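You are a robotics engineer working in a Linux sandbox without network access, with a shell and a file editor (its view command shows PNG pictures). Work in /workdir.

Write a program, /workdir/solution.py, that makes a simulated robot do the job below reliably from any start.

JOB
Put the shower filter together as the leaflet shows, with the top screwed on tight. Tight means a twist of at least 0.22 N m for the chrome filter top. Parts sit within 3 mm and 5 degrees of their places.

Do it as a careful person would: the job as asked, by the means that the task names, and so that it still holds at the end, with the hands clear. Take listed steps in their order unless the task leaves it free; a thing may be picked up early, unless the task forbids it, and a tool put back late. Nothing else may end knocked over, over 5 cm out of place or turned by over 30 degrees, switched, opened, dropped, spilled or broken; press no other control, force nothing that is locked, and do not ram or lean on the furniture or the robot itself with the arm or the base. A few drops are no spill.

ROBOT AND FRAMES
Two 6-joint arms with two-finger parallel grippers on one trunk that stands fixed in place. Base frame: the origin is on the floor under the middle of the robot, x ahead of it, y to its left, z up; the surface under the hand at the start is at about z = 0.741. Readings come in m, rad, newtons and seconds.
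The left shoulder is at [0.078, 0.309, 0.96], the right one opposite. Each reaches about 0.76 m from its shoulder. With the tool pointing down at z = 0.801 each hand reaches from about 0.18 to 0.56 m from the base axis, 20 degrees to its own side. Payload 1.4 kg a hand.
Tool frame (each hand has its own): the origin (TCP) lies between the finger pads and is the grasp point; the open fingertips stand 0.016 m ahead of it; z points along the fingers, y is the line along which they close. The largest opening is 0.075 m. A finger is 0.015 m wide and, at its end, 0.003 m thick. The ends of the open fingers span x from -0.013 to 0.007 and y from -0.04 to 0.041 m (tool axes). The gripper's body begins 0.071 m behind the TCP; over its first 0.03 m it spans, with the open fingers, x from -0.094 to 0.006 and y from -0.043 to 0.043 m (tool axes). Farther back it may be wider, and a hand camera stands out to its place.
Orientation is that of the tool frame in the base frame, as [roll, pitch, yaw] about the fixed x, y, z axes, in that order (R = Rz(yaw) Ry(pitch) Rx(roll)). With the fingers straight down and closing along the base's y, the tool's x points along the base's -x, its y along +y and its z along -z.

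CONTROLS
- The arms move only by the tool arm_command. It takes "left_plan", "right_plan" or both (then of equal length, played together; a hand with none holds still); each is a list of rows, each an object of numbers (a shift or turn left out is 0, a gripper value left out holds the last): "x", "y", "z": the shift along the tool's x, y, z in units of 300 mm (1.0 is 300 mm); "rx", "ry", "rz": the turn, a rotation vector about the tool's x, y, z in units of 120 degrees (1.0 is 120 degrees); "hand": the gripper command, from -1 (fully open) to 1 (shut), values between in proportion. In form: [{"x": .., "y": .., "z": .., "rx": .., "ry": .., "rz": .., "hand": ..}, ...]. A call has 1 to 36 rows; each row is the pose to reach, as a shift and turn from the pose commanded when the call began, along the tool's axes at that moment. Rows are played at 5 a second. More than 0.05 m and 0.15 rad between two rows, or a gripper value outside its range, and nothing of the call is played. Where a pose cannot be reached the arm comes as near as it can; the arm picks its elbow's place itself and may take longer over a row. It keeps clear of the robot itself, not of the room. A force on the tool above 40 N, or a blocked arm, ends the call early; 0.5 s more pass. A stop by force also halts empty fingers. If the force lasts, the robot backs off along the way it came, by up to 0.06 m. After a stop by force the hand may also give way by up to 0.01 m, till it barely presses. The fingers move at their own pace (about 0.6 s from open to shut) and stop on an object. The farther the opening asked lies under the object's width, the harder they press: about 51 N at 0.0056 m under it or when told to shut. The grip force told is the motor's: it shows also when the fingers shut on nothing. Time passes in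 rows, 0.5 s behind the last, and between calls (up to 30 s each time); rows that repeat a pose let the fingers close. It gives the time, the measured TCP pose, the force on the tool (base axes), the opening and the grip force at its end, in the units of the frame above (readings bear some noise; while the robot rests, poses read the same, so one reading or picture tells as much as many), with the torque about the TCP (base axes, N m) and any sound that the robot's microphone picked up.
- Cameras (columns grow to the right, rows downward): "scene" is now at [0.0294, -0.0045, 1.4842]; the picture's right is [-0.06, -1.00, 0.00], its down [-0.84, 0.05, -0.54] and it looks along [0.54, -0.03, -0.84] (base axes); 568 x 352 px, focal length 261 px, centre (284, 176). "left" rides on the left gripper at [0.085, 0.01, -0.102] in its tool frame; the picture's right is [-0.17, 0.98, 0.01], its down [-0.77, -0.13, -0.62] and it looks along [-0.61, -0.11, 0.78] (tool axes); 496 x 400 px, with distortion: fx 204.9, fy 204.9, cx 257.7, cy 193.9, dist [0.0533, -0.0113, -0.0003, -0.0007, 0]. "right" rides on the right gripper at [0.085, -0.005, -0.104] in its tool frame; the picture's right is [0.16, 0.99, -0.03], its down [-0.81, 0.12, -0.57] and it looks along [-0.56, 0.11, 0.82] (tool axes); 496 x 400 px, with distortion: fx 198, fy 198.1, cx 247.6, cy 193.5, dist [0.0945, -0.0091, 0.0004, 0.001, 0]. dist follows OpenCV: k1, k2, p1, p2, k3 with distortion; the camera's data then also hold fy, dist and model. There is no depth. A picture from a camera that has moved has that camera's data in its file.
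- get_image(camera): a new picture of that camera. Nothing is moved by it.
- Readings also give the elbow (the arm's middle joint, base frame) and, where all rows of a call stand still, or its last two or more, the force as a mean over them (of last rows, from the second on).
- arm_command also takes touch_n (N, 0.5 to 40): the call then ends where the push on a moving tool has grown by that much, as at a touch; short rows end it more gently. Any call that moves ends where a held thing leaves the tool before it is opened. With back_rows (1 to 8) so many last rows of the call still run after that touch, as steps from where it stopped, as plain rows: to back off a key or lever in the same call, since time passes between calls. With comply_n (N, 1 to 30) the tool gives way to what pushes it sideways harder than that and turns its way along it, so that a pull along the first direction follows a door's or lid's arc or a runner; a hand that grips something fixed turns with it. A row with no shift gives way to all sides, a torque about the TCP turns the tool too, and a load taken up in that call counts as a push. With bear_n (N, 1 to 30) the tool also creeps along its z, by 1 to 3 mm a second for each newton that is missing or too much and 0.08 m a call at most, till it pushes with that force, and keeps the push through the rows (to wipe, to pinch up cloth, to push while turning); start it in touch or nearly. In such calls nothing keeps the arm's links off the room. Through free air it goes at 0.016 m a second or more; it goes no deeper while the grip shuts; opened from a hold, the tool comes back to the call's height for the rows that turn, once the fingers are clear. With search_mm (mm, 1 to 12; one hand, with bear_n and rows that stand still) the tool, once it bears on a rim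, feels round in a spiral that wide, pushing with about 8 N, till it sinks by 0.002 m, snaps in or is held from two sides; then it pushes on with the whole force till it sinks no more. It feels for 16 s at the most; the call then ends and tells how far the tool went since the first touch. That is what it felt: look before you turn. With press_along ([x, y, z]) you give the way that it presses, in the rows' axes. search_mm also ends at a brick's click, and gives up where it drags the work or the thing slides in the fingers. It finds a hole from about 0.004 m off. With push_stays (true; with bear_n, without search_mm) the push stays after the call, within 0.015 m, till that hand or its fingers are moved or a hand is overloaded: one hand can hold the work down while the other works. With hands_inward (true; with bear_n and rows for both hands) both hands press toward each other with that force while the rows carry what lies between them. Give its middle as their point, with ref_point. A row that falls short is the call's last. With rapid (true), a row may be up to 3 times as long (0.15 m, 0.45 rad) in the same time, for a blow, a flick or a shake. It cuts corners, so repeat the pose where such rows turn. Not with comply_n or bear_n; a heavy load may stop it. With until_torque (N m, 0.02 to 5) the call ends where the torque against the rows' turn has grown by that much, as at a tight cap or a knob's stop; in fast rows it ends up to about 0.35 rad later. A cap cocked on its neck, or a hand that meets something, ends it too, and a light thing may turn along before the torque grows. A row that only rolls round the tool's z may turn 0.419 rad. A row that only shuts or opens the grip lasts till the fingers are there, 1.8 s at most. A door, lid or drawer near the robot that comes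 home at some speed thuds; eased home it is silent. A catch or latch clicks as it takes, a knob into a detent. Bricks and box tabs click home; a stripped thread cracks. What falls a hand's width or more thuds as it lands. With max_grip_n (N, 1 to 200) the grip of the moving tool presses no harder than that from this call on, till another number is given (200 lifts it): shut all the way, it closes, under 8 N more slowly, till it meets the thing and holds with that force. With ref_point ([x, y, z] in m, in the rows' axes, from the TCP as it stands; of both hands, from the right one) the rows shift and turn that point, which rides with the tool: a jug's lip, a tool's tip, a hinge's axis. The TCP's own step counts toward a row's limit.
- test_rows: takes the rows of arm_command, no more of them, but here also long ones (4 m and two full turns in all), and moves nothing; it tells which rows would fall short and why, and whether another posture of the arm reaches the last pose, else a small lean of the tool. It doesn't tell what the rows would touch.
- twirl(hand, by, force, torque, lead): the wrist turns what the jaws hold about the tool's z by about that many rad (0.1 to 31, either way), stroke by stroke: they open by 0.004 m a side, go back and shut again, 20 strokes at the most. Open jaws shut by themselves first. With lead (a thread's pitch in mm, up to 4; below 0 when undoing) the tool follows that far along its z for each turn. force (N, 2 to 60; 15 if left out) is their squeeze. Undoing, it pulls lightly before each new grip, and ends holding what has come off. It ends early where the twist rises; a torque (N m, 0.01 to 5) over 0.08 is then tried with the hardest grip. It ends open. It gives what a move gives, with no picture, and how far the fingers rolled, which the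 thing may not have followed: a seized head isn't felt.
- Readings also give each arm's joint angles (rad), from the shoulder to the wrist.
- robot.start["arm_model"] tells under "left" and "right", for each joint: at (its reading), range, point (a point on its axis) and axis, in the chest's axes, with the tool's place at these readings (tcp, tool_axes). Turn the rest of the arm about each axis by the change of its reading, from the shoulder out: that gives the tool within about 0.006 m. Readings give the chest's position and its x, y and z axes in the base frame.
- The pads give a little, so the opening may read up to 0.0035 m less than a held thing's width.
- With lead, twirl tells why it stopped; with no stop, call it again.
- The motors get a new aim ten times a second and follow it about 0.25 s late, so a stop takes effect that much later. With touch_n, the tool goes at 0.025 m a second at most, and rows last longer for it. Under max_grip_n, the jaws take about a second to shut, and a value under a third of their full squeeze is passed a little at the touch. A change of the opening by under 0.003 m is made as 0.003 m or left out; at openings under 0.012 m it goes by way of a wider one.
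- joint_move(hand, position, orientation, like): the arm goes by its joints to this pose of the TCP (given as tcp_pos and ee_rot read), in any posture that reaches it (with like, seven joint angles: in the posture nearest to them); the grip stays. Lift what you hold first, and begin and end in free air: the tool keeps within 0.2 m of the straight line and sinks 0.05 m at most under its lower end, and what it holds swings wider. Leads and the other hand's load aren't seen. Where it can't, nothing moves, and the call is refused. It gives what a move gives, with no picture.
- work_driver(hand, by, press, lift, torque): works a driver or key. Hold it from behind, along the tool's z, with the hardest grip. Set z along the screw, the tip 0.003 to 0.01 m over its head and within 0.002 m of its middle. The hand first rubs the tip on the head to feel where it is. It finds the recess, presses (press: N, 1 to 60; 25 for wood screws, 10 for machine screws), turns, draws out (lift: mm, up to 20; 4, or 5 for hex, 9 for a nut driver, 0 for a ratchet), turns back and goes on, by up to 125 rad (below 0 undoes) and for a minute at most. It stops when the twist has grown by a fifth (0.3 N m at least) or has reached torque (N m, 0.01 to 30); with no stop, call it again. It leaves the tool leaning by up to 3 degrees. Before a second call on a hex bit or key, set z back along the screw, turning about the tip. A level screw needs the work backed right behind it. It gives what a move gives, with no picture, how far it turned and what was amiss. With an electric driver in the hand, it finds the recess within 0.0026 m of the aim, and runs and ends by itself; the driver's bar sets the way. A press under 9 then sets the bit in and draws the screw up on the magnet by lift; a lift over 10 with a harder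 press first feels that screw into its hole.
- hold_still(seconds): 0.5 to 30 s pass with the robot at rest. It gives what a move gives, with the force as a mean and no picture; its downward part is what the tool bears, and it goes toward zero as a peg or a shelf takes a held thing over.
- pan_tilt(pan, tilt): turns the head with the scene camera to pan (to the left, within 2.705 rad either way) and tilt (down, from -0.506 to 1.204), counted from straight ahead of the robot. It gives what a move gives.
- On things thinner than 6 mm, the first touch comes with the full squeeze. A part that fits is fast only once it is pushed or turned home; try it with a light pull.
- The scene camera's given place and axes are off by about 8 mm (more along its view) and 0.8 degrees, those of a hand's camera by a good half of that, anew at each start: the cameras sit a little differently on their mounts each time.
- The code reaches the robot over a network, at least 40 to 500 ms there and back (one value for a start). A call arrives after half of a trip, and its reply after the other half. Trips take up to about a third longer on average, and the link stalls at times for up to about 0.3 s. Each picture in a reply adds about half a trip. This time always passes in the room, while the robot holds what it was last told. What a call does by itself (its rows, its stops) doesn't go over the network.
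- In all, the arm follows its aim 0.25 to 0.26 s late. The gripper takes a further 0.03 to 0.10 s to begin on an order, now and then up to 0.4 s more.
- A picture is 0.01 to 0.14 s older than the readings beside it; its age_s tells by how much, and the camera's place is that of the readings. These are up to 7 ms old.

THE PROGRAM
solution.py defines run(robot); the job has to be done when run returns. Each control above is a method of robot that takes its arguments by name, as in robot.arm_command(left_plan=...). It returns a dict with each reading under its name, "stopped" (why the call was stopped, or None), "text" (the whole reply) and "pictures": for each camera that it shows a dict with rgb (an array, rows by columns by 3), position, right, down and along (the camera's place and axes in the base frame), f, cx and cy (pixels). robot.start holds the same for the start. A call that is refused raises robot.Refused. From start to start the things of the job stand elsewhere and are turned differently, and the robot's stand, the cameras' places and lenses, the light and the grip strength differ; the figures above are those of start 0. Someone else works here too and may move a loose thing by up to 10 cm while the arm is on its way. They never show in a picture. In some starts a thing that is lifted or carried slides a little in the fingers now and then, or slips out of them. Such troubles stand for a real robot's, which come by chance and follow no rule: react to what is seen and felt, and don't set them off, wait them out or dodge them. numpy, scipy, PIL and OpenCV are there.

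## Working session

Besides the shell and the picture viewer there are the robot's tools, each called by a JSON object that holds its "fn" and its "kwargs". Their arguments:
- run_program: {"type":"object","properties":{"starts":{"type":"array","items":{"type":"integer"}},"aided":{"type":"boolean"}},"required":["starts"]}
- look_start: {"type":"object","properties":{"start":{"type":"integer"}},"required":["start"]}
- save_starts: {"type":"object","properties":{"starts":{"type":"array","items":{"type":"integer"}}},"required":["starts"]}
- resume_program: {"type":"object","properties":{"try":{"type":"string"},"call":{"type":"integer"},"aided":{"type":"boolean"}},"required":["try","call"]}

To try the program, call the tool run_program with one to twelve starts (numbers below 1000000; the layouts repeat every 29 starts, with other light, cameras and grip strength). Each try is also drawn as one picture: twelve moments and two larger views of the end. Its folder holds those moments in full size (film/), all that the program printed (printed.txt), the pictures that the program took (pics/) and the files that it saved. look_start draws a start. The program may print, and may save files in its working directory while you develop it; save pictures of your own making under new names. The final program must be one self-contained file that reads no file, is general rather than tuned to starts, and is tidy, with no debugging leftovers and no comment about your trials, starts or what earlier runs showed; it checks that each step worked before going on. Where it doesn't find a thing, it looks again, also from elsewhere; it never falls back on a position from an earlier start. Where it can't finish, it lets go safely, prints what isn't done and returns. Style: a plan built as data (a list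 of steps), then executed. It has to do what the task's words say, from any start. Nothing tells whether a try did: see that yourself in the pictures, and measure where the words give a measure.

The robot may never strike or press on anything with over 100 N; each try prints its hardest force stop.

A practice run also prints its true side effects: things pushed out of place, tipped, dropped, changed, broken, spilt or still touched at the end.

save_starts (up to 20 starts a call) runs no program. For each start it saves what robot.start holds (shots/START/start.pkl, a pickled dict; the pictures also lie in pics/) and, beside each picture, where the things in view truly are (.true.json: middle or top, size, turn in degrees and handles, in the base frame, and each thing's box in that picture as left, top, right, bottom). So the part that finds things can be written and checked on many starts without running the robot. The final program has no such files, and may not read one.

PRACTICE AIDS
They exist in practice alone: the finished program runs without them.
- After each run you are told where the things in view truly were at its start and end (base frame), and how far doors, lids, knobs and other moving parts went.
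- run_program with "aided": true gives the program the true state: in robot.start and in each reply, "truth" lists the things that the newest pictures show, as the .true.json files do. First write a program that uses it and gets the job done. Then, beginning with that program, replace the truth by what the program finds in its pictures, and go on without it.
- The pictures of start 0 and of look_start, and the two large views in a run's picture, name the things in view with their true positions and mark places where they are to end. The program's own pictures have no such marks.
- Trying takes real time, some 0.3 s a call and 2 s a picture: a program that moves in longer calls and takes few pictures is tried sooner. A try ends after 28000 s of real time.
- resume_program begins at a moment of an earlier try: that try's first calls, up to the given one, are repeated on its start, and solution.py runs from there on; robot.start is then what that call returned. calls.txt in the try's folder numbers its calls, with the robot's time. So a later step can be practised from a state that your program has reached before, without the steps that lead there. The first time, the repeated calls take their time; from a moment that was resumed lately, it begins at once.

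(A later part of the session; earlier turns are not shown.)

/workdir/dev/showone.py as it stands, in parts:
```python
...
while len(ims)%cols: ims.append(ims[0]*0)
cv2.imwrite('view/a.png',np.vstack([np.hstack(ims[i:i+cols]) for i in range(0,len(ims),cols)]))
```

```bash
cd /workdir; cmp solution.py dev/final_v1.py && echo same; ls runs/052_start1015 runs/052_start1015/film; tail -22 runs/052_start1015/calls.txt | cut -c1-200; python3 - <<'EOF'
import glob,cv2,numpy as np
T=[]
for d in sorted(glob.glob('runs/052_*')):
    sc=sorted(glob.glob(d+'/pics/*scene*.png'));r=sorted(glob.glob(d+'/pics/*right*.png'))
    print(d,len(sc),len(r),r[-1:] )
EOF
```

```text
same
runs/052_start1015:
calls.txt
film
film.png
pics
printed.txt
solution.py

runs/052_start1015/film:
00_0s.png
01_46s.png
02_85s.png
03_133s.png
04_188s.png
05_266s.png
06_343s.png
07_458s.png
08_569s.png
09_705s.png
10_810s.png
11_905s.png
472 862.7 s arm_command
473 863.7 s arm_command
474 864.7 s arm_command
475 865.8 s arm_command
476 867.0 s arm_command
477 868.1 s arm_command
478 869.7 s arm_command
479 872.0 s arm_command
480 879.1 s arm_command
481 882.9 s arm_command
482 883.1 s get_image
483 885.6 s arm_command
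484 886.8 s arm_command
485 887.9 s arm_command
486 889.7 s arm_command
487 890.8 s arm_command
488 892.4 s arm_command
489 896.2 s arm_command
490 896.4 s get_image
491 898.4 s arm_command
492 898.6 s get_image
493 905.1 s arm_command
runs/052_start1015 10 78 ['runs/052_start1015/pics/541_right.png']
runs/052_start1016 10 80 ['runs/052_start1016/pics/581_right.png']
runs/052_start1017 10 88 ['runs/052_start1017/pics/606_right.png']
runs/052_start1018 10 87 ['runs/052_start1018/pics/588_right.png']
runs/052_start1019 10 78 ['runs/052_start1019/pics/565_right.png']
runs/052_start1020 10 83 ['runs/052_start1020/pics/575_right.png']
runs/052_start1021 10 88 ['runs/052_start1021/pics/582_right.png']
runs/052_start1022 10 71 ['runs/052_start1022/pics/542_right.png']
runs/052_start1023 10 82 ['runs/052_start1023/pics/548_right.png']
runs/052_start1024 10 64 ['runs/052_start1024/pics/520_right.png']
runs/052_start1037 11 89 ['runs/052_start1037/pics/704_right.png']
runs/052_start1038 12 92 ['runs/052_start1038/pics/588_right.png']
```

```bash
cd /workdir && python3 - <<'EOF'
import glob,cv2,numpy as np
T=[]
for d in sorted(glob.glob('runs/052_*')):
    r=cv2.imread(sorted(glob.glob(d+'/pics/*right*.png'))[-1])[20:300,130:370]
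    s=cv2.imread(sorted(glob.glob(d+'/film/*.png'))[-1]);h,w=s.shape[:2]
    s=cv2.resize(s[int(h*.18):int(h*.6),int(w*.27):int(w*.73)],(440,280),interpolation=cv2.INTER_CUBIC)
    t=np.hstack([s,r]);cv2.putText(t,d[-4:],(4,22),0,0.8,(0,0,255),2);T.append(t)
cv2.imwrite('view/ends.png',np.vstack([np.hstack(T[i:i+3]) for i in range(0,12,3)]))
EOF
```

```text
(no output)
```

View /workdir/view/ends.png

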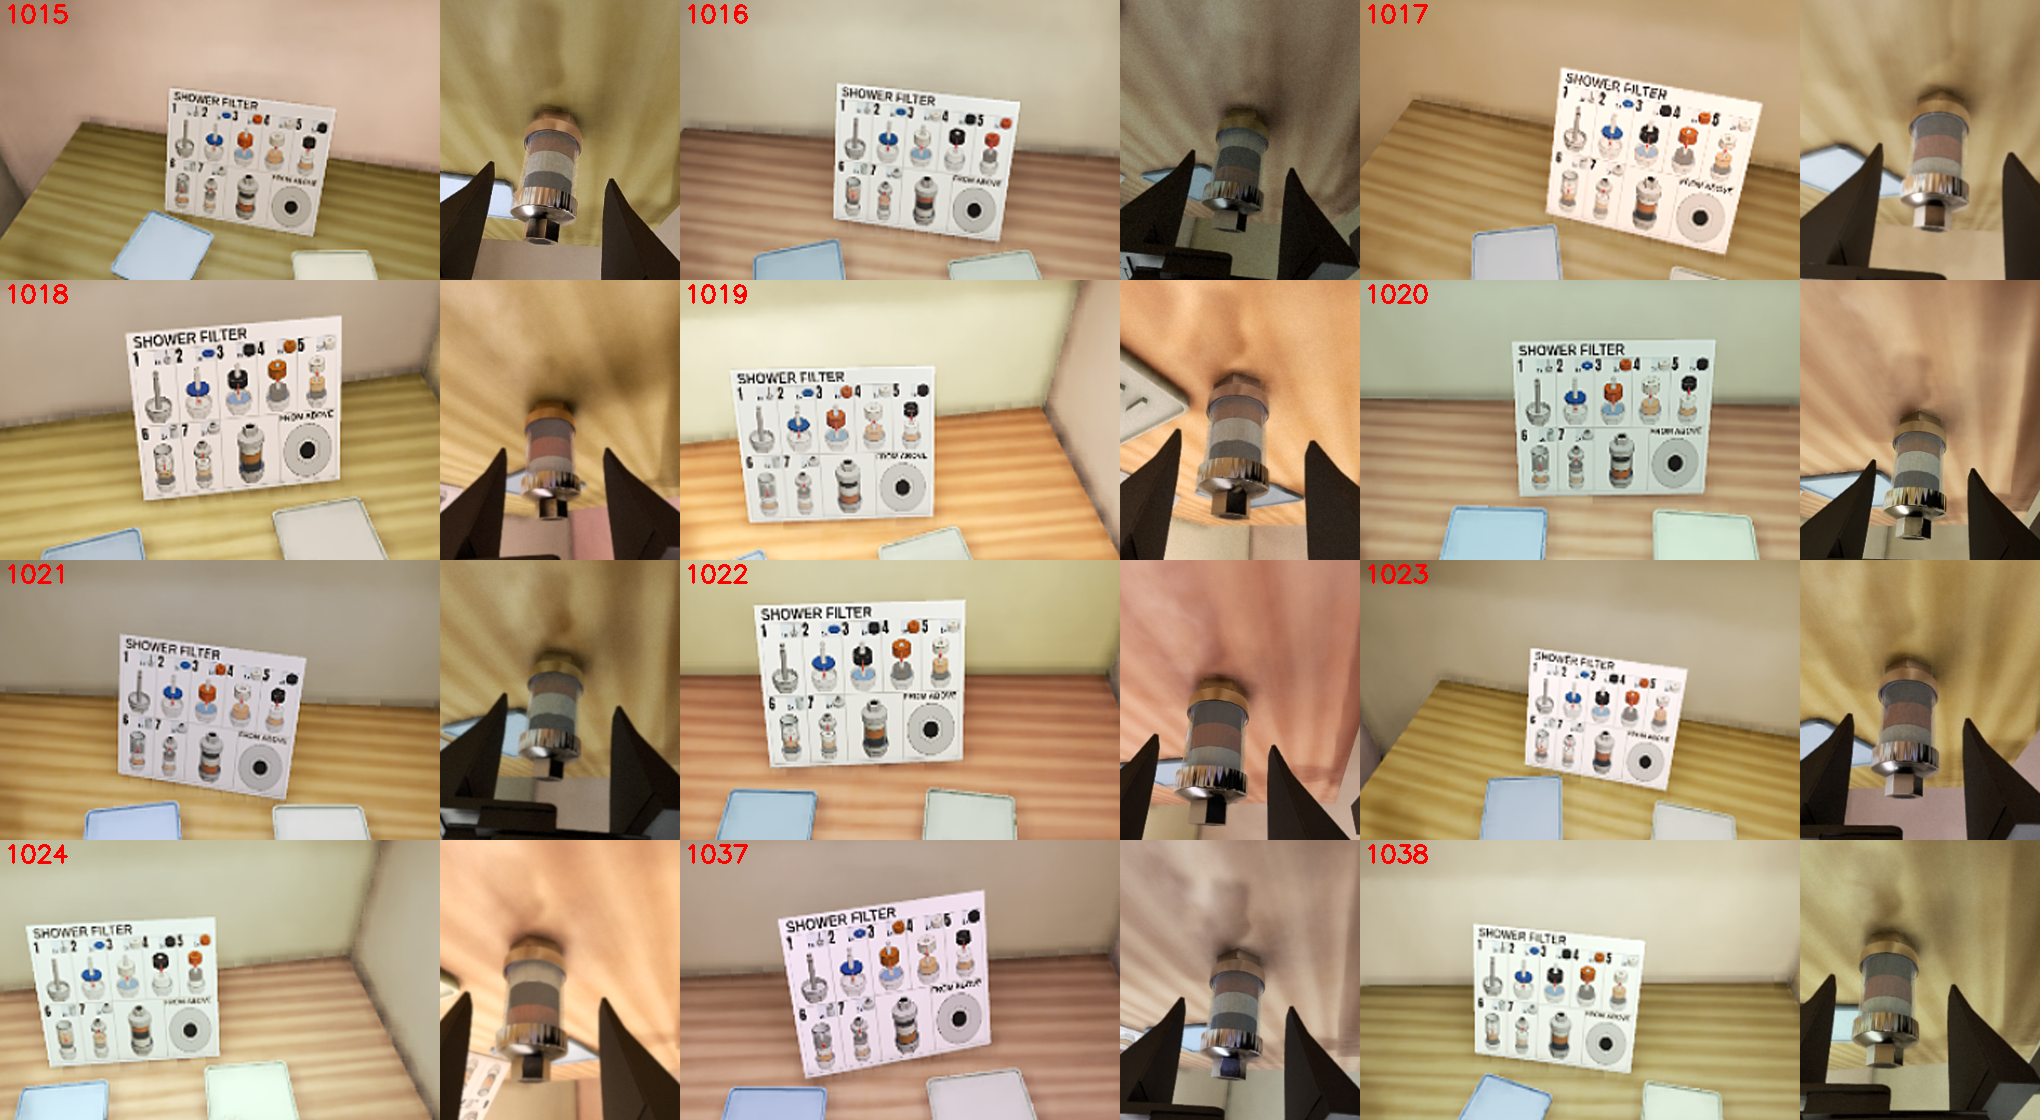

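{"fn": "run_program", "kwargs": {"starts": [1025,1026,1027,1028,1033,1034,1035,1036,1039,1040,1041,1043]}}

```text
start 1025: the program ran to its end; ended at 1059 s after 537 calls; force stops 0; side effects: none; picture: runs/053_start1025/film.png
truly, at the start (base frame, m): chrome filter foot middle [0.419, -0.071, 0.784], turned 100.0 degrees; blue sealing washer middle [0.464, -0.215, 0.75], turned -117.0 degrees; mineral cartridge middle [0.493, 0.111, 0.75], turned -119.0 degrees; cotton cartridge middle [0.46, 0.163, 0.75], turned 111.0 degrees; carbon cartridge middle [0.558, 0.204, 0.75], turned 104.0 degrees; clear filter shell middle [0.546, -0.258, 0.772], turned 127.0 degrees; chrome filter top middle [0.476, -0.317, 0.758], turned -80.0 degrees; green filter tray middle [0.49, -0.267, 0.741], turned -102.0 degrees
truly, at the end (base frame, m): chrome filter foot middle [0.33, -0.008, 0.784], turned -23.0 degrees; mineral cartridge middle [0.33, -0.008, 0.767], turned 77.0 degrees; cotton cartridge middle [0.33, -0.007, 0.788], turned -57.0 degrees; carbon cartridge middle [0.33, -0.007, 0.808], turned -74.0 degrees; clear filter shell middle [0.33, -0.007, 0.789], turned 29.0 degrees; chrome filter top middle [0.33, -0.008, 0.833], turned 45.0 degrees; green filter tray middle [0.49, -0.267, 0.741], turned -102.0 degrees; blue cartridge tray middle [0.516, 0.138, 0.741], turned -83.0 degrees
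The filter is together and its top is tight.

start 1026: the program ran to its end; ended at 944 s after 527 calls; force stops 0; side effects: none; picture: runs/053_start1026/film.png
truly, at the start (base frame, m): chrome filter foot middle [0.515, -0.092, 0.798], turned 48.0 degrees; blue sealing washer middle [0.547, -0.25, 0.761], turned -56.0 degrees; mineral cartridge middle [0.564, 0.169, 0.762], turned 81.0 degrees; cotton cartridge middle [0.604, 0.125, 0.762], turned 160.0 degrees; carbon cartridge middle [0.527, 0.078, 0.762], turned 165.0 degrees; clear filter shell middle [0.612, -0.228, 0.785], turned -143.0 degrees; chrome filter top middle [0.565, -0.326, 0.77], turned -142.0 degrees
truly, at the end (base frame, m): chrome filter foot middle [0.337, 0.006, 0.798], turned -58.0 degrees; mineral cartridge middle [0.336, 0.006, 0.781], turned -69.0 degrees; cotton cartridge middle [0.336, 0.006, 0.803], turned 3.0 degrees; carbon cartridge middle [0.337, 0.006, 0.825], turned 18.0 degrees; clear filter shell middle [0.336, 0.006, 0.804], turned 130.0 degrees; chrome filter top middle [0.337, 0.006, 0.852], turned -39.0 degrees; green filter tray middle [0.601, -0.283, 0.752], turned -76.0 degrees
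The filter is together and its top is tight.

start 1027: the program ran to its end; ended at 1063 s after 672 calls; force stops 0; side effects: none; picture: runs/053_start1027/film.png
truly, at the start (base frame, m): chrome filter foot middle [0.51, 0.035, 0.786], turned 110.0 degrees; blue sealing washer middle [0.527, -0.143, 0.751], turned -73.0 degrees; cotton cartridge middle [0.513, 0.218, 0.752], turned -150.0 degrees; carbon cartridge middle [0.459, 0.12, 0.752], turned -132.0 degrees; mineral cartridge middle [0.539, 0.146, 0.752], turned -174.0 degrees; clear filter shell middle [0.635, -0.147, 0.774], turned 174.0 degrees; chrome filter top middle [0.62, -0.219, 0.76], turned -2.0 degrees; blue cartridge tray middle [0.485, 0.181, 0.742], turned -75.0 degrees
truly, at the end (base frame, m): chrome filter foot middle [0.337, -0.003, 0.786], turned -71.0 degrees; cotton cartridge middle [0.336, -0.003, 0.77], turned 13.0 degrees; carbon cartridge middle [0.337, -0.003, 0.79], turned 43.0 degrees; mineral cartridge middle [0.337, -0.003, 0.811], turned -9.0 degrees; clear filter shell middle [0.337, -0.003, 0.792], turned 10.0 degrees; chrome filter top middle [0.337, -0.003, 0.837], turned -80.0 degrees; blue cartridge tray middle [0.485, 0.181, 0.742], turned -75.0 degrees; green filter tray middle [0.579, -0.189, 0.742], turned -84.0 degrees
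put in the washer: the washer won't go on in this grip
The filter is together and its top is tight.

start 1028: the program ran to its end; ended at 1045 s after 529 calls; force stops 0; side effects: none; picture: runs/053_start1028/film.png
truly, at the start (base frame, m): chrome filter foot middle [0.514, -0.082, 0.795], turned -1.0 degrees; blue sealing washer middle [0.481, -0.175, 0.757], turned -103.0 degrees; carbon cartridge middle [0.646, 0.271, 0.758], turned 71.0 degrees; mineral cartridge middle [0.551, 0.263, 0.758], turned 91.0 degrees; cotton cartridge middle [0.545, 0.203, 0.758], turned -111.0 degrees; clear filter shell middle [0.546, -0.194, 0.781], turned -35.0 degrees; chrome filter top middle [0.436, -0.247, 0.766], turned -54.0 degrees; green filter tray middle [0.5, -0.227, 0.747], turned -110.0 degrees
truly, at the end (base frame, m): chrome filter foot middle [0.319, -0.007, 0.795], turned -117.0 degrees; carbon cartridge middle [0.319, -0.007, 0.777], turned -114.0 degrees; mineral cartridge middle [0.319, -0.007, 0.799], turned -127.0 degrees; cotton cartridge middle [0.319, -0.007, 0.822], turned 93.0 degrees; clear filter shell middle [0.318, -0.007, 0.8], turned -117.0 degrees; chrome filter top middle [0.319, -0.007, 0.849], turned 2.0 degrees; green filter tray middle [0.5, -0.227, 0.747], turned -110.0 degrees; blue cartridge tray middle [0.606, 0.212, 0.747], turned -93.0 degrees
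stand the foot where both hands reach it: the foot is no longer where it was
put on the first cartridge: the left fingers didn't get the hold they should
The filter is together and its top is tight.

start 1033: the program ran to its end; ended at 938 s after 508 calls; force stops 0; side effects: none; picture: runs/053_start1033/film.png
truly, at the start (base frame, m): chrome filter foot middle [0.536, 0.036, 0.792], turned -169.0 degrees; blue sealing washer middle [0.478, -0.138, 0.753], turned -114.0 degrees; mineral cartridge middle [0.608, 0.198, 0.755], turned -75.0 degrees; cotton cartridge middle [0.507, 0.161, 0.755], turned -161.0 degrees; carbon cartridge middle [0.494, 0.26, 0.755], turned 101.0 degrees; clear filter shell middle [0.552, -0.16, 0.778], turned 123.0 degrees; chrome filter top middle [0.426, -0.221, 0.763], turned 29.0 degrees; blue cartridge tray middle [0.537, 0.186, 0.744], turned -110.0 degrees; green filter tray middle [0.498, -0.194, 0.744], turned -111.0 degrees
truly, at the end (base frame, m): chrome filter foot middle [0.329, 0.003, 0.792], turned 62.0 degrees; mineral cartridge middle [0.329, 0.003, 0.774], turned 136.0 degrees; cotton cartridge middle [0.328, 0.003, 0.796], turned 58.0 degrees; carbon cartridge middle [0.328, 0.003, 0.818], turned -53.0 degrees; clear filter shell middle [0.328, 0.002, 0.797], turned 40.0 degrees; chrome filter top middle [0.329, 0.003, 0.845], turned 73.0 degrees; green filter tray middle [0.498, -0.194, 0.744], turned -111.0 degrees; blue cartridge tray middle [0.537, 0.186, 0.744], turned -110.0 degrees
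The filter is together and its top is tight.

start 1034: the program ran to its end; ended at 1001 s after 591 calls; force stops 0; side effects: none; picture: runs/053_start1034/film.png
truly, at the start (base frame, m): chrome filter foot middle [0.488, 0.107, 0.798], turned 63.0 degrees; blue sealing washer middle [0.52, -0.057, 0.763], turned 72.0 degrees; mineral cartridge middle [0.469, 0.23, 0.764], turned -157.0 degrees; cotton cartridge middle [0.468, 0.339, 0.764], turned 87.0 degrees; carbon cartridge middle [0.588, 0.248, 0.764], turned -128.0 degrees; clear filter shell middle [0.616, -0.045, 0.785], turned -73.0 degrees; chrome filter top middle [0.542, -0.137, 0.771], turned 54.0 degrees; blue cartridge tray middle [0.538, 0.292, 0.754], turned -85.0 degrees
truly, at the end (base frame, m): chrome filter foot middle [0.322, 0.002, 0.798], turned -42.0 degrees; mineral cartridge middle [0.322, 0.002, 0.781], turned 51.0 degrees; cotton cartridge middle [0.322, 0.002, 0.802], turned -84.0 degrees; carbon cartridge middle [0.322, 0.002, 0.823], turned 43.0 degrees; clear filter shell middle [0.322, 0.002, 0.803], turned -153.0 degrees; chrome filter top middle [0.322, 0.002, 0.848], turned 97.0 degrees; blue cartridge tray middle [0.538, 0.292, 0.754], turned -85.0 degrees
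stand the foot where both hands reach it: the foot slipped out of the fingers
stand the foot where both hands reach it: the foot is no longer where it was
put on the third cartridge: the carbon slipped out of the fingers
The filter is together and its top is tight.

start 1035: the program ran to its end; ended at 1084 s after 597 calls; force stops 0; side effects: none; picture: runs/053_start1035/film.png
truly, at the start (base frame, m): chrome filter foot middle [0.423, 0.075, 0.796], turned -67.0 degrees; blue sealing washer middle [0.485, -0.069, 0.759], turned 78.0 degrees; carbon cartridge middle [0.452, 0.325, 0.761], turned -126.0 degrees; mineral cartridge middle [0.522, 0.303, 0.761], turned -106.0 degrees; cotton cartridge middle [0.475, 0.244, 0.761], turned -149.0 degrees; clear filter shell middle [0.581, -0.131, 0.783], turned -28.0 degrees; chrome filter top middle [0.477, -0.151, 0.768], turned -13.0 degrees; blue cartridge tray middle [0.496, 0.29, 0.75], turned -81.0 degrees; green filter tray middle [0.527, -0.113, 0.75], turned -94.0 degrees
truly, at the end (base frame, m): chrome filter foot middle [0.329, 0.006, 0.796], turned 122.0 degrees; carbon cartridge middle [0.329, 0.007, 0.779], turned -24.0 degrees; mineral cartridge middle [0.329, 0.006, 0.801], turned 65.0 degrees; cotton cartridge middle [0.329, 0.006, 0.822], turned 31.0 degrees; clear filter shell middle [0.329, 0.006, 0.801], turned -131.0 degrees; chrome filter top middle [0.329, 0.006, 0.848], turned 169.0 degrees; blue cartridge tray middle [0.496, 0.29, 0.75], turned -81.0 degrees; green filter tray middle [0.527, -0.113, 0.75], turned -94.0 degrees
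stand the foot where both hands reach it: the foot is no longer where it was
put on the first cartridge: the carbon slipped out of the fingers
tighten the top: the foot slipped out of the fingers
The filter is together and its top is tight.

start 1036: the program ran to its end; ended at 981 s after 540 calls; force stops 0; side effects: none; picture: runs/053_start1036/film.png
truly, at the start (base frame, m): chrome filter foot middle [0.487, -0.092, 0.804], turned -46.0 degrees; blue sealing washer middle [0.442, -0.203, 0.762], turned 91.0 degrees; carbon cartridge middle [0.522, 0.115, 0.764], turned 133.0 degrees; mineral cartridge middle [0.432, 0.144, 0.764], turned 4.0 degrees; cotton cartridge middle [0.537, 0.205, 0.764], turned -180.0 degrees; clear filter shell middle [0.516, -0.232, 0.789], turned 85.0 degrees; chrome filter top middle [0.452, -0.298, 0.773], turned -100.0 degrees; green filter tray middle [0.472, -0.252, 0.753], turned -96.0 degrees; filter leaflet middle [0.725, -0.141, 0.875], turned -85.0 degrees; blue cartridge tray middle [0.499, 0.161, 0.753], turned -108.0 degrees
truly, at the end (base frame, m): chrome filter foot middle [0.297, -0.049, 0.804], turned -105.0 degrees; carbon cartridge middle [0.297, -0.049, 0.786], turned 31.0 degrees; mineral cartridge middle [0.297, -0.049, 0.809], turned -105.0 degrees; cotton cartridge middle [0.296, -0.049, 0.833], turned 73.0 degrees; clear filter shell middle [0.296, -0.049, 0.81], turned 52.0 degrees; chrome filter top middle [0.297, -0.049, 0.862], turned 45.0 degrees; green filter tray middle [0.472, -0.252, 0.753], turned -96.0 degrees; blue cartridge tray middle [0.499, 0.161, 0.753], turned -108.0 degrees
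put on the second cartridge: the mineral slipped out of the fingers
stand the filter on the table: the foot slipped out of the fingers
The filter is together and its top is tight.

start 1039: the program ran to its end; ended at 909 s after 498 calls; force stops 0; side effects: none; picture: runs/053_start1039/film.png
truly, at the start (base frame, m): chrome filter foot middle [0.514, -0.123, 0.794], turned -68.0 degrees; blue sealing washer middle [0.454, -0.24, 0.756], turned 95.0 degrees; cotton cartridge middle [0.607, 0.121, 0.757], turned -154.0 degrees; carbon cartridge middle [0.62, 0.18, 0.757], turned 89.0 degrees; mineral cartridge middle [0.52, 0.162, 0.757], turned -67.0 degrees; clear filter shell middle [0.547, -0.239, 0.78], turned -153.0 degrees; chrome filter top middle [0.527, -0.34, 0.765], turned -62.0 degrees; green filter tray middle [0.486, -0.286, 0.746], turned -99.0 degrees
truly, at the end (base frame, m): chrome filter foot middle [0.325, -0.003, 0.794], turned -168.0 degrees; cotton cartridge middle [0.324, -0.002, 0.776], turned 2.0 degrees; carbon cartridge middle [0.324, -0.003, 0.798], turned -73.0 degrees; mineral cartridge middle [0.324, -0.003, 0.82], turned 133.0 degrees; clear filter shell middle [0.324, -0.003, 0.799], turned 120.0 degrees; chrome filter top middle [0.325, -0.003, 0.848], turned 44.0 degrees; green filter tray middle [0.486, -0.286, 0.746], turned -99.0 degrees
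The filter is together and its top is tight.

start 1040: the program ran to its end; ended at 935 s after 501 calls; force stops 0; side effects: none; picture: runs/053_start1040/film.png
truly, at the start (base frame, m): chrome filter foot middle [0.497, -0.124, 0.793], turned 75.0 degrees; blue sealing washer middle [0.426, -0.207, 0.756], turned -116.0 degrees; carbon cartridge middle [0.596, 0.097, 0.758], turned 177.0 degrees; mineral cartridge middle [0.499, 0.116, 0.758], turned 47.0 degrees; cotton cartridge middle [0.568, 0.19, 0.758], turned 151.0 degrees; clear filter shell middle [0.512, -0.241, 0.78], turned 169.0 degrees; chrome filter top middle [0.47, -0.305, 0.766], turned -33.0 degrees; green filter tray middle [0.461, -0.262, 0.748], turned -103.0 degrees; blue cartridge tray middle [0.534, 0.161, 0.748], turned -87.0 degrees
truly, at the end (base frame, m): chrome filter foot middle [0.328, 0.002, 0.793], turned -23.0 degrees; carbon cartridge middle [0.328, 0.002, 0.776], turned 25.0 degrees; mineral cartridge middle [0.328, 0.001, 0.798], turned -98.0 degrees; cotton cartridge middle [0.328, 0.001, 0.819], turned -9.0 degrees; clear filter shell middle [0.328, 0.001, 0.799], turned 74.0 degrees; chrome filter top middle [0.328, 0.002, 0.845], turned -166.0 degrees; green filter tray middle [0.461, -0.262, 0.748], turned -103.0 degrees; blue cartridge tray middle [0.534, 0.161, 0.748], turned -87.0 degrees
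The filter is together and its top is tight.

start 1041: the program ran to its end; ended at 988 s after 359 calls; force stops 0; side effects: none; picture: runs/053_start1041/film.png
truly, at the start (base frame, m): chrome filter foot middle [0.471, -0.008, 0.793], turned -99.0 degrees; blue sealing washer middle [0.466, -0.15, 0.755], turned -104.0 degrees; carbon cartridge middle [0.554, 0.111, 0.756], turned 117.0 degrees; mineral cartridge middle [0.43, 0.146, 0.756], turned 56.0 degrees; cotton cartridge middle [0.519, 0.222, 0.756], turned 71.0 degrees; clear filter shell middle [0.554, -0.176, 0.78], turned -113.0 degrees; chrome filter top middle [0.475, -0.232, 0.765], turned -68.0 degrees; green filter tray middle [0.502, -0.203, 0.746], turned -102.0 degrees; blue cartridge tray middle [0.479, 0.157, 0.746], turned -73.0 degrees
truly, at the end (base frame, m): chrome filter foot middle [0.258, -0.068, 0.766], turned -23.0 degrees; carbon cartridge middle [0.274, -0.06, 0.768], turned -76.0 degrees; mineral cartridge middle [0.254, -0.069, 0.765], turned -62.0 degrees; cotton cartridge middle [0.234, -0.079, 0.763], turned -72.0 degrees; clear filter shell middle [0.316, -0.144, 0.774], turned -50.0 degrees; chrome filter top middle [0.475, -0.232, 0.765], turned -68.0 degrees; green filter tray middle [0.502, -0.203, 0.746], turned -102.0 degrees; blue cartridge tray middle [0.479, 0.157, 0.746], turned -73.0 degrees
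put on the shell: the foot is no longer where it was
put on the shell: the foot doesn't stand
put on the shell: the foot doesn't stand
put on the shell: the foot doesn't stand
put on the shell: the foot doesn't stand
put on the shell: the foot doesn't stand
put on the shell: the foot doesn't stand
put on the shell: the foot doesn't stand
Not done: put on the shell; put on the top; run the top down its thread; tighten the top; stand the filter on the table; take the hands away

start 1043: the program ran to its end; ended at 1507 s after 518 calls; force stops 0; side effects: none; picture: runs/053_start1043/film.png
truly, at the start (base frame, m): chrome filter foot middle [0.496, -0.134, 0.792], turned 134.0 degrees; blue sealing washer middle [0.419, -0.253, 0.757], turned -65.0 degrees; mineral cartridge middle [0.604, 0.048, 0.758], turned -3.0 degrees; cotton cartridge middle [0.586, 0.118, 0.758], turned 16.0 degrees; carbon cartridge middle [0.494, 0.012, 0.758], turned -39.0 degrees; clear filter shell middle [0.504, -0.254, 0.78], turned -90.0 degrees; chrome filter top middle [0.52, -0.346, 0.765], turned 130.0 degrees; green filter tray middle [0.466, -0.306, 0.748], turned -91.0 degrees
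truly, at the end (base frame, m): chrome filter foot middle [0.325, 0.003, 0.792], turned -166.0 degrees; blue sealing washer middle [0.35, 0.026, 0.766], turned -55.0 degrees; mineral cartridge middle [0.604, 0.048, 0.758], turned -3.0 degrees; cotton cartridge middle [0.586, 0.118, 0.758], turned 16.0 degrees; carbon cartridge middle [0.494, 0.012, 0.758], turned -39.0 degrees; clear filter shell middle [0.504, -0.254, 0.78], turned -90.0 degrees; chrome filter top middle [0.52, -0.346, 0.765], turned 130.0 degrees; green filter tray middle [0.466, -0.306, 0.748], turned -91.0 degrees
stand the foot where both hands reach it: the foot is no longer where it was
stand the foot where both hands reach it: the foot slipped out of the fingers
put in the washer: the washer isn't in its place
put in the washer: the washer is nowhere to be seen
put in the washer: the washer is nowhere to be seen
put in the washer: the washer is nowhere to be seen
put in the washer: the washer is nowhere to be seen
put in the washer: the washer is nowhere to be seen
put in the washer: the washer is nowhere to be seen
put in the washer: the washer is nowhere to be seen
Not done: put in the washer; put on the first cartridge; put on the second cartridge; put on the third cartridge; put on the shell; put on the top; run the top down its thread; tighten the top; stand the filter on the table; take the hands away
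```

```bash
cd /workdir; ls runs/053_start1041/pics | grep png | tr '\n' ' ' | sed 's/.png//g; s/_right/r/g; s/_left/l/g; s/_scene/S/g' | cut -c1-1200; echo; ls runs/053_start1043/pics | grep png | tr '\n' ' ' | sed 's/.png//g; s/_right/r/g; s/_left/l/g; s/_scene/S/g' | cut -c1-600; cat runs/053_start1041/pics/000_right.json | head -c 700
```

```text
000l 000r 000S 003l 007r 009S 012l 015l 018l 021l 025r 028r 031r 033r 036S 039r 042r 047r 053r 056r 066r 069S 071r 075r 079r 084r 086r 090r 091l 093r 095l 097r 098l 100r 101l 114r 117S 119l 121l 128l 134l 138l 139r 141l 142r 144l 145r 147l 148r 151l 152r 154l 155r 168l 170S 172l 175l 182l 187l 191l 192r 194l 195r 197l 198r 201l 202r 204l 205r 207l 208r 210l 211r 213l 214r 226l 228S 230l 233l 237l 243l 246l 247r 249l 250r 253l 254r 256l 257r 265l 268S 270r 272r 278r 284r 287r 288l 290r 291l 293r 294l 296r 297l 302r 304r 306r 309S 311r 313r 315r 319r 325r 327r 329r 332r 335r 339r 344r 346r 348r 350r 353S 355r 357r 359r 363r 365r 367r 371r 373r 375r 378r 380r 383r 386r 388r 390r 394r 396r 398r 401r 

000l 000r 000S 003l 007r 009S 011l 014l 017l 020l 024r 027r 029r 032r 034S 037r 042r 045r 050r 056r 063r 065r 068r 071r 074r 081r 087r 089r 098r 101S 103r 105r 111r 115r 117r 121r 122l 124r 125l 127r 128l 131r 132l 138r 142r 144r 147r 149r 152S 154r 156r 158r 162l 164l 166l 169l 171l 173l 176l 178l 180l 183r 186r 188r 190r 193r 195r 198l 201l 203l 208l 211r 213r 215r 218S 220r 222r 224r 228l 230l 232l 235l 237l 239l 241l 243l 245l 249r 251r 253r 255r 257r 260r 263l 265l 267l 272l 275r 277r 279r 282S 284r 286r 288r 291l 293l 296l 298l 300l 302l 305r 308r 310r 312r 314r 316r 319l 322l 324l 328l 
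{"position": [0.1807, -0.4595, 1.0791], "right": [-0.0545, 0.9959, 0.0727], "down": [0.7698, -0.0045, 0.6382], "along": [0.6359, 0.0908, -0.7663], "f": 186.3, "cx": 254.5, "cy": 196.7, "fy": 186.3, "dist": [0.0601, -0.0141, 0.0004, 0.0005, 0], "model": "radial", "age_s": 0.051}
```

```bash
cd /workdir && cat > dev/pm.py <<'EOF'
# pm.py RUN_S cols size n n n ... : montage of a try's pictures
import sys,glob,cv2,numpy as np
d='runs/'+sys.argv[1].replace('_','_start');c,s=int(sys.argv[2]),int(sys.argv[3]);T=[]
for n in sys.argv[4:]:
    f=glob.glob(f'{d}/pics/{int(n):03d}_*.png')[0];im=cv2.imread(f)
    im=cv2.resize(im[30:330,100:400],(s,s),interpolation=cv2.INTER_CUBIC);cv2.putText(im,f.split('/')[-1][:5],(4,18),0,0.6,(0,0,255),2);T.append(im)
T+=[T[0]*0]*(-len(T)%c)
cv2.imwrite('view/a.png',np.vstack([np.hstack(T[i:i+c]) for i in range(0,len(T),c)]))
EOF
python3 dev/pm.py 053_1041 4 400 284 287 288 290 291 293 294 296
```

```text
(no output)
```

View /workdir/view/a.png

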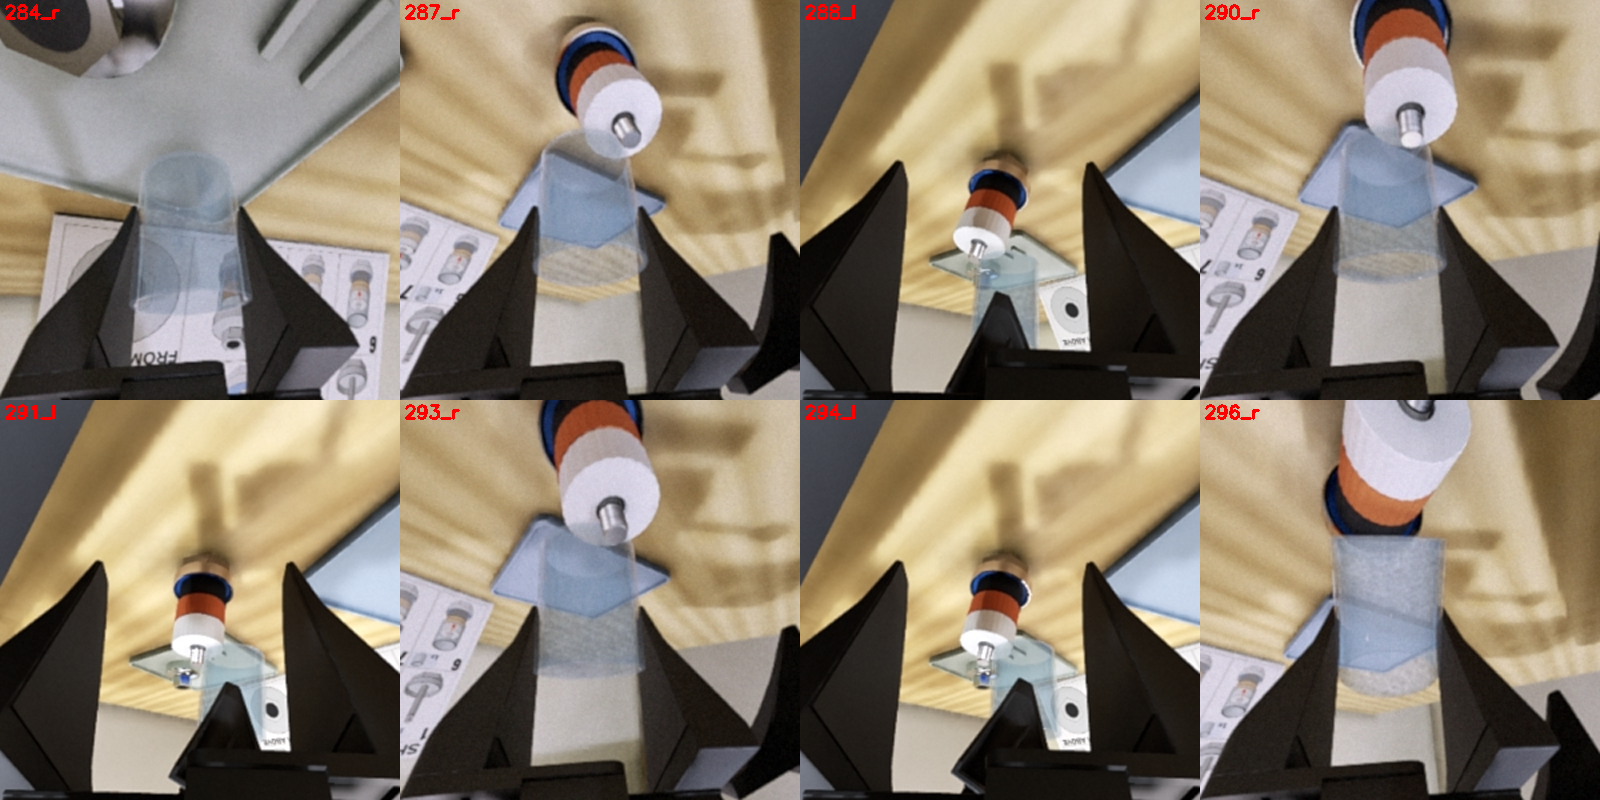

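{"fn": "save_starts", "kwargs": {"starts": [1041,1043,1027]}}

```text
shots/1041: start.pkl, pics/000_scene.true.json, pics/000_right.true.json, pics/000_left.true.json
shots/1043: start.pkl, pics/000_scene.true.json, pics/000_right.true.json, pics/000_left.true.json
shots/1027: start.pkl, pics/000_scene.true.json, pics/000_right.true.json, pics/000_left.true.json
```

```bash
cd /workdir && cat dev/off.py; cat dev/tload.py; python3 dev/pm.py 053_1043 4 400 111 117 121 122 127 128 131 132
```

```text
# offline replay helpers
import pickle,time,sys,glob
np.set_printoptions(precision=3, suppress=True, linewidth=190)
class Fake:
    def __init__(s,start): s.start=start
    def get_image(s,camera): return {'pictures':{camera:s.data}}
def load(f):
    L,start=pickle.load(open(f,'rb'))
    for l in L:
        if 'data' in l: l['data']['rgb']=cv2.imdecode(l['data']['rgb'],1)
    return L,Fake(start)
def shot(arm,l):
    arm.take(l['read']);arm.robot.data=l['data'];return arm.photograph()
def truth(L):
    T={}
    for l in L[::-1]: T.update(l.get('T',{}))
    return T
def tbase(t): return np.array(t['centre'])-UP*t['size'][2]/2
def draw(pic,items,z=2):
    im=cv2.resize(np.uint8(pic.image*(0.6+0.4*pic.clear[...,None]))[...,::-1],None,fx=z,fy=z,interpolation=cv2.INTER_CUBIC)
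    for shape,base,axes,s,col in items:
        for p in pic.project(shape.outline(base,axes,s,pic.eye)[0]): cv2.circle(im,tuple(int(v) for v in ((p+0.5)*z-0.5).round()),0 if z<3 else 1,col,-1)
    return im[::-1,::-1].copy()
# replay check_load for one part through the logged carries; prints tilt error against truth
exec(open('dev/core.py').read());exec(open('dev/off.py').read());name=sys.argv[1]
for d in sorted(sum((glob.glob('runs/'+r+'*') for r in sys.argv[2:]),[])):
    L,rb=load(d+'/log.pkl');A={h:Arm(rb,h) for h in('left','right')};w=World(tuple(A.values()));o='';t0=time.time()
    for l in L:
        if l['cam']=='scene': continue
        a=A[l['cam']];F=l.get('fits',[])
        if a.mount is None: shot(a,l)
        held=F and F[0]['name']==name and l['read'][l['cam']+'_finger_force']>2 and l['read'][l['cam']+'_opening']<0.069 and length(F[0]['base']-F[0]['eye'])<0.18
        if not held: a.load=None;continue
        p=shot(a,l);f=F[0];X=p.axes@f['cam'].T
        if not a.load: a.load=Load(name,0,p.eye+X@(f['base']-f['eye']),X@f['axes'],*a.pose())
        w.scale=f['scale'];w.spots={};S=[g for g in F if g['name']=='stack']
        if S and name=='shell':
            h=cv2.convexHull(S[0]['px'].round().astype(np.int32));cv2.fillConvexPoly(p.clear,h,0);cv2.polylines(p.clear,[h],True,0,4)
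        T=l['T'];near=length(np.subtract(T[name]['centre'],T['foot']['centre'])[:2])<0.04 and T[name]['centre'][2]-T['foot']['centre'][2]<0.089*w.scale;w.room=lambda *a:0 if near else 1
        b0,l0=a.load.base.copy(),a.load.lean;w.check_load(a,p);ax=X.T@a.load.pose(*a.pose())[1]
        o+=' %d'%round(np.degrees(tilt_of(ax))-l['T'][name]['tilt'])+('[%d:%.0fmm,%.0fd]'%(l['n'],length(a.load.base-b0)*1000,np.degrees(a.load.lean-l0)) if length(a.load.base-b0)>0.0015 else '')
    print(d[5:],o,'%.0fs'%(time.time()-t0),flush=True)
```

View /workdir/view/a.png

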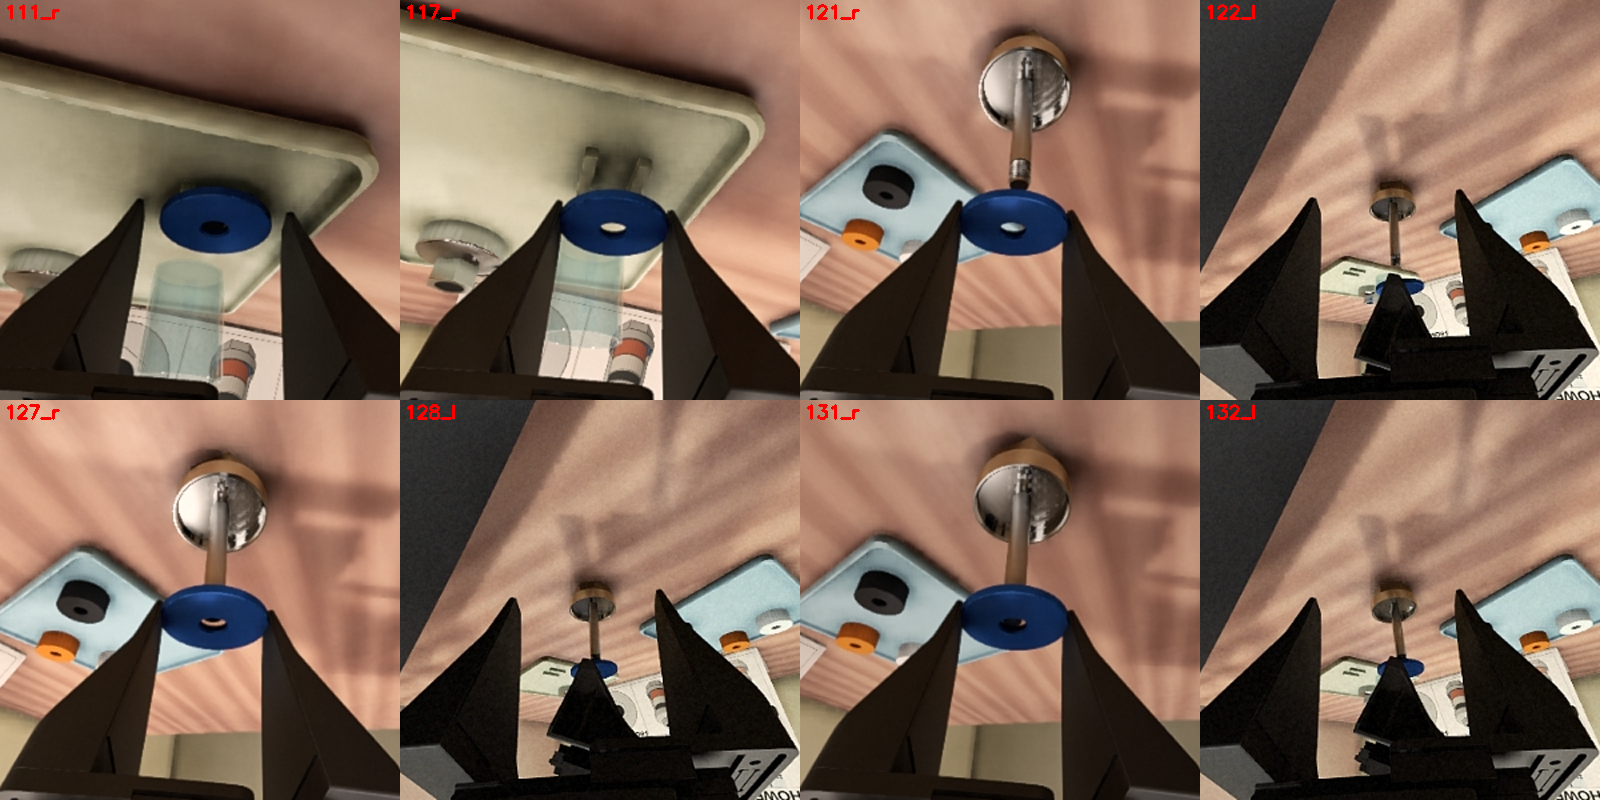

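```bash
cd /workdir && for d in runs/04[3-7]_start*; do awk -v d=${d#runs/} '/STEP put in the washer/{f=1} /STEP put on the first/{f=0} f&&/gap/{p=l;l=$0} f&&/threaded/{sub(/.*see/,"see",p);sub(/.*see/,"see",l);gsub(/ L\[[^]]*\]| op[0-9.]*| est \[[^]]*\]| ft[0-9]*/,"",p);gsub(/ q.*T[0-9]*/,"",p);gsub(/ L\[[^]]*\]| op[0-9.]*| est \[[^]]*\]| ft[0-9]*/,"",l);print substr(d,2,2) substr(d,10),p,"|",l,substr($3,1,1)}' $d/trace.txt; done
```

```text
4418 see [0.2 -0.1 110.3] true [-1. 1. 110.5] | see [0.8 -0.2 97.6] q0.976 t0.9/T1 true [0. 1. 98.5] T
4419 see [0. 0.7 104.8] true [0. 1. 103.5] | see [0.7 0.8 89.6] q0.965 t0.7/T1 true [1. 0. 88.5] T
4420 see [0.3 -0.4 109.7] true [0. 0. 108.5] | see [0.9 -1.2 93.9] q0.970 t1.6/T0 true [1. 0. 92.5] T
4421 see [-0.4 -0.2 120.2] true [0. -1. 119.5] | see [0.5 -0.8 104.8] q0.982 t1.2/T3 true [0. -1. 104.5] T
4425 see [0.1 -0.7 107.4] true [1. -1. 106.5] | see [0.7 -0.6 94.4] q0.971 t0.9/T2 true [1. -1. 94.5] T
4426 see [-0.5 0.8 113.] true [-1. 1. 111.5] | see [-0.1 -0.1 96.4] q0.975 t0.9/T1 true [-1. 0. 95.5] T
4427 see [0.6 -0. 102.1] true [0. 0. 99.5] | see [0.7 0. 90.3] q0.969 t0.6/T2 true [0. 0. 87.5] T
4428 see [0.8 -0.6 104.6] true [-1. -1. 101.5] | see [1. 1.1 92.7] q0.978 t5.8/T5 true [-1. -1. 89.5] T
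450 see [0.5 0.6 106.8] true [0. 0. 106.5] | see [1.9 1.2 89.8] q0.978 t2.5/T2 true [1. 0. 88.5] T
451 see [0.2 0.4 113.5] true [0. 1. 113.5] | see [-0.8 -0.9 97.4] q0.971 t1.9/T5 true [-1. 0. 97.5] T
4518 see [-0.5 -0.2 111.1] true [-1. 0. 111.5] | see [-0.1 0.2 97.2] q0.977 t1.0/T1 true [-1. 1. 97.5] T
4528 see [-0. 0.2 105.2] true [-1. -1. 101.5] | see [1.4 0.7 91.3] q0.977 t4.3/T4 true [0. -1. 88.5] T
462 see [-0.4 0.4 101.2] true [-1. 0. 99.5] | see [0.8 -0.3 91.] q0.986 t1.0/T1 true [0. 0. 89.5] T
463 see [0.3 0.7 109.8] true [0. 1. 108.5] | see [0.2 -0. 95.] q0.974 t0.3/T1 true [0. 0. 93.5] T
464 see [0.9 -0.3 105.7] true [0. 0. 104.5] | see [0.5 -1. 90.8] q0.970 t0.6/T1 true [0. -1. 89.5] T
465 see [-0.6 0.4 113.8] true [-1. 0. 113.5] | see [0.1 -0.3 100.9] q0.979 t1.2/T1 true [0. 0. 100.5] T
466 see [0.1 -0. 106.2] true [0. 0. 105.5] | see [0.9 -0.4 91.7] q0.973 t0.1/T2 true [0. 0. 91.5] T
467 see [-0.2 -0.5 116.4] true [0. -1. 115.5] | see [0.4 -0.3 103.2] q0.974 t0.7/T1 true [1. 0. 101.5] T
468 see [0.4 -0.2 111.9] true [1. 1. 111.5] | see [0.5 0. 97.5] q0.973 t0.4/T2 true [1. 1. 97.5] T
469 see [-0.4 0.6 103.7] true [0. 1. 102.5] | see [0.2 1.7 99.6] q0.951 t0.6/T3 true [0. 1. 98.5] F
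4710 see [0.1 0.4 101.7] true [0. 0. 101.5] | see [0.8 0.6 89.8] q0.978 t0.7/T1 true [1. 0. 89.5] T
4711 see [-0.8 0.2 110.3] true [-1. 0. 109.5] | see [0.2 0.6 105.8] q0.968 t1.1/T2 true [0. 1. 104.5] F
4712 see [0.1 0.3 102.9] true [0. 0. 100.5] | see [0.5 -0.7 91.] q0.968 t1.0/T2 true [0. -1. 89.5] T
4713 see [0.6 0.4 114.2] true [0. 0. 113.5] | see [-0. -0.2 97.7] q0.975 t0.6/T2 true [0. 0. 97.5] T
4714 see [-0.2 -0.3 109.3] true [-1. 0. 108.5] | see [0.4 0.3 96.3] q0.975 t0.8/T2 true [0. 0. 95.5] T
4715 see [0.6 -0.2 105.7] true [0. 0. 107.5] | see [0.4 0.1 94.8] q0.977 t0.7/T1 true [0. 0. 93.5] T
4716 see [0.9 0. 109.3] true [1. 1. 107.5] | see [0.2 -0.2 94.8] q0.963 t0.6/T2 true [0. 0. 92.5] T
4717 see [0.6 -0.1 105.4] true [1. 0. 103.5] | see [0.2 -0.2 90.2] q0.973 t0.9/T1 true [0. 0. 88.5] T
```

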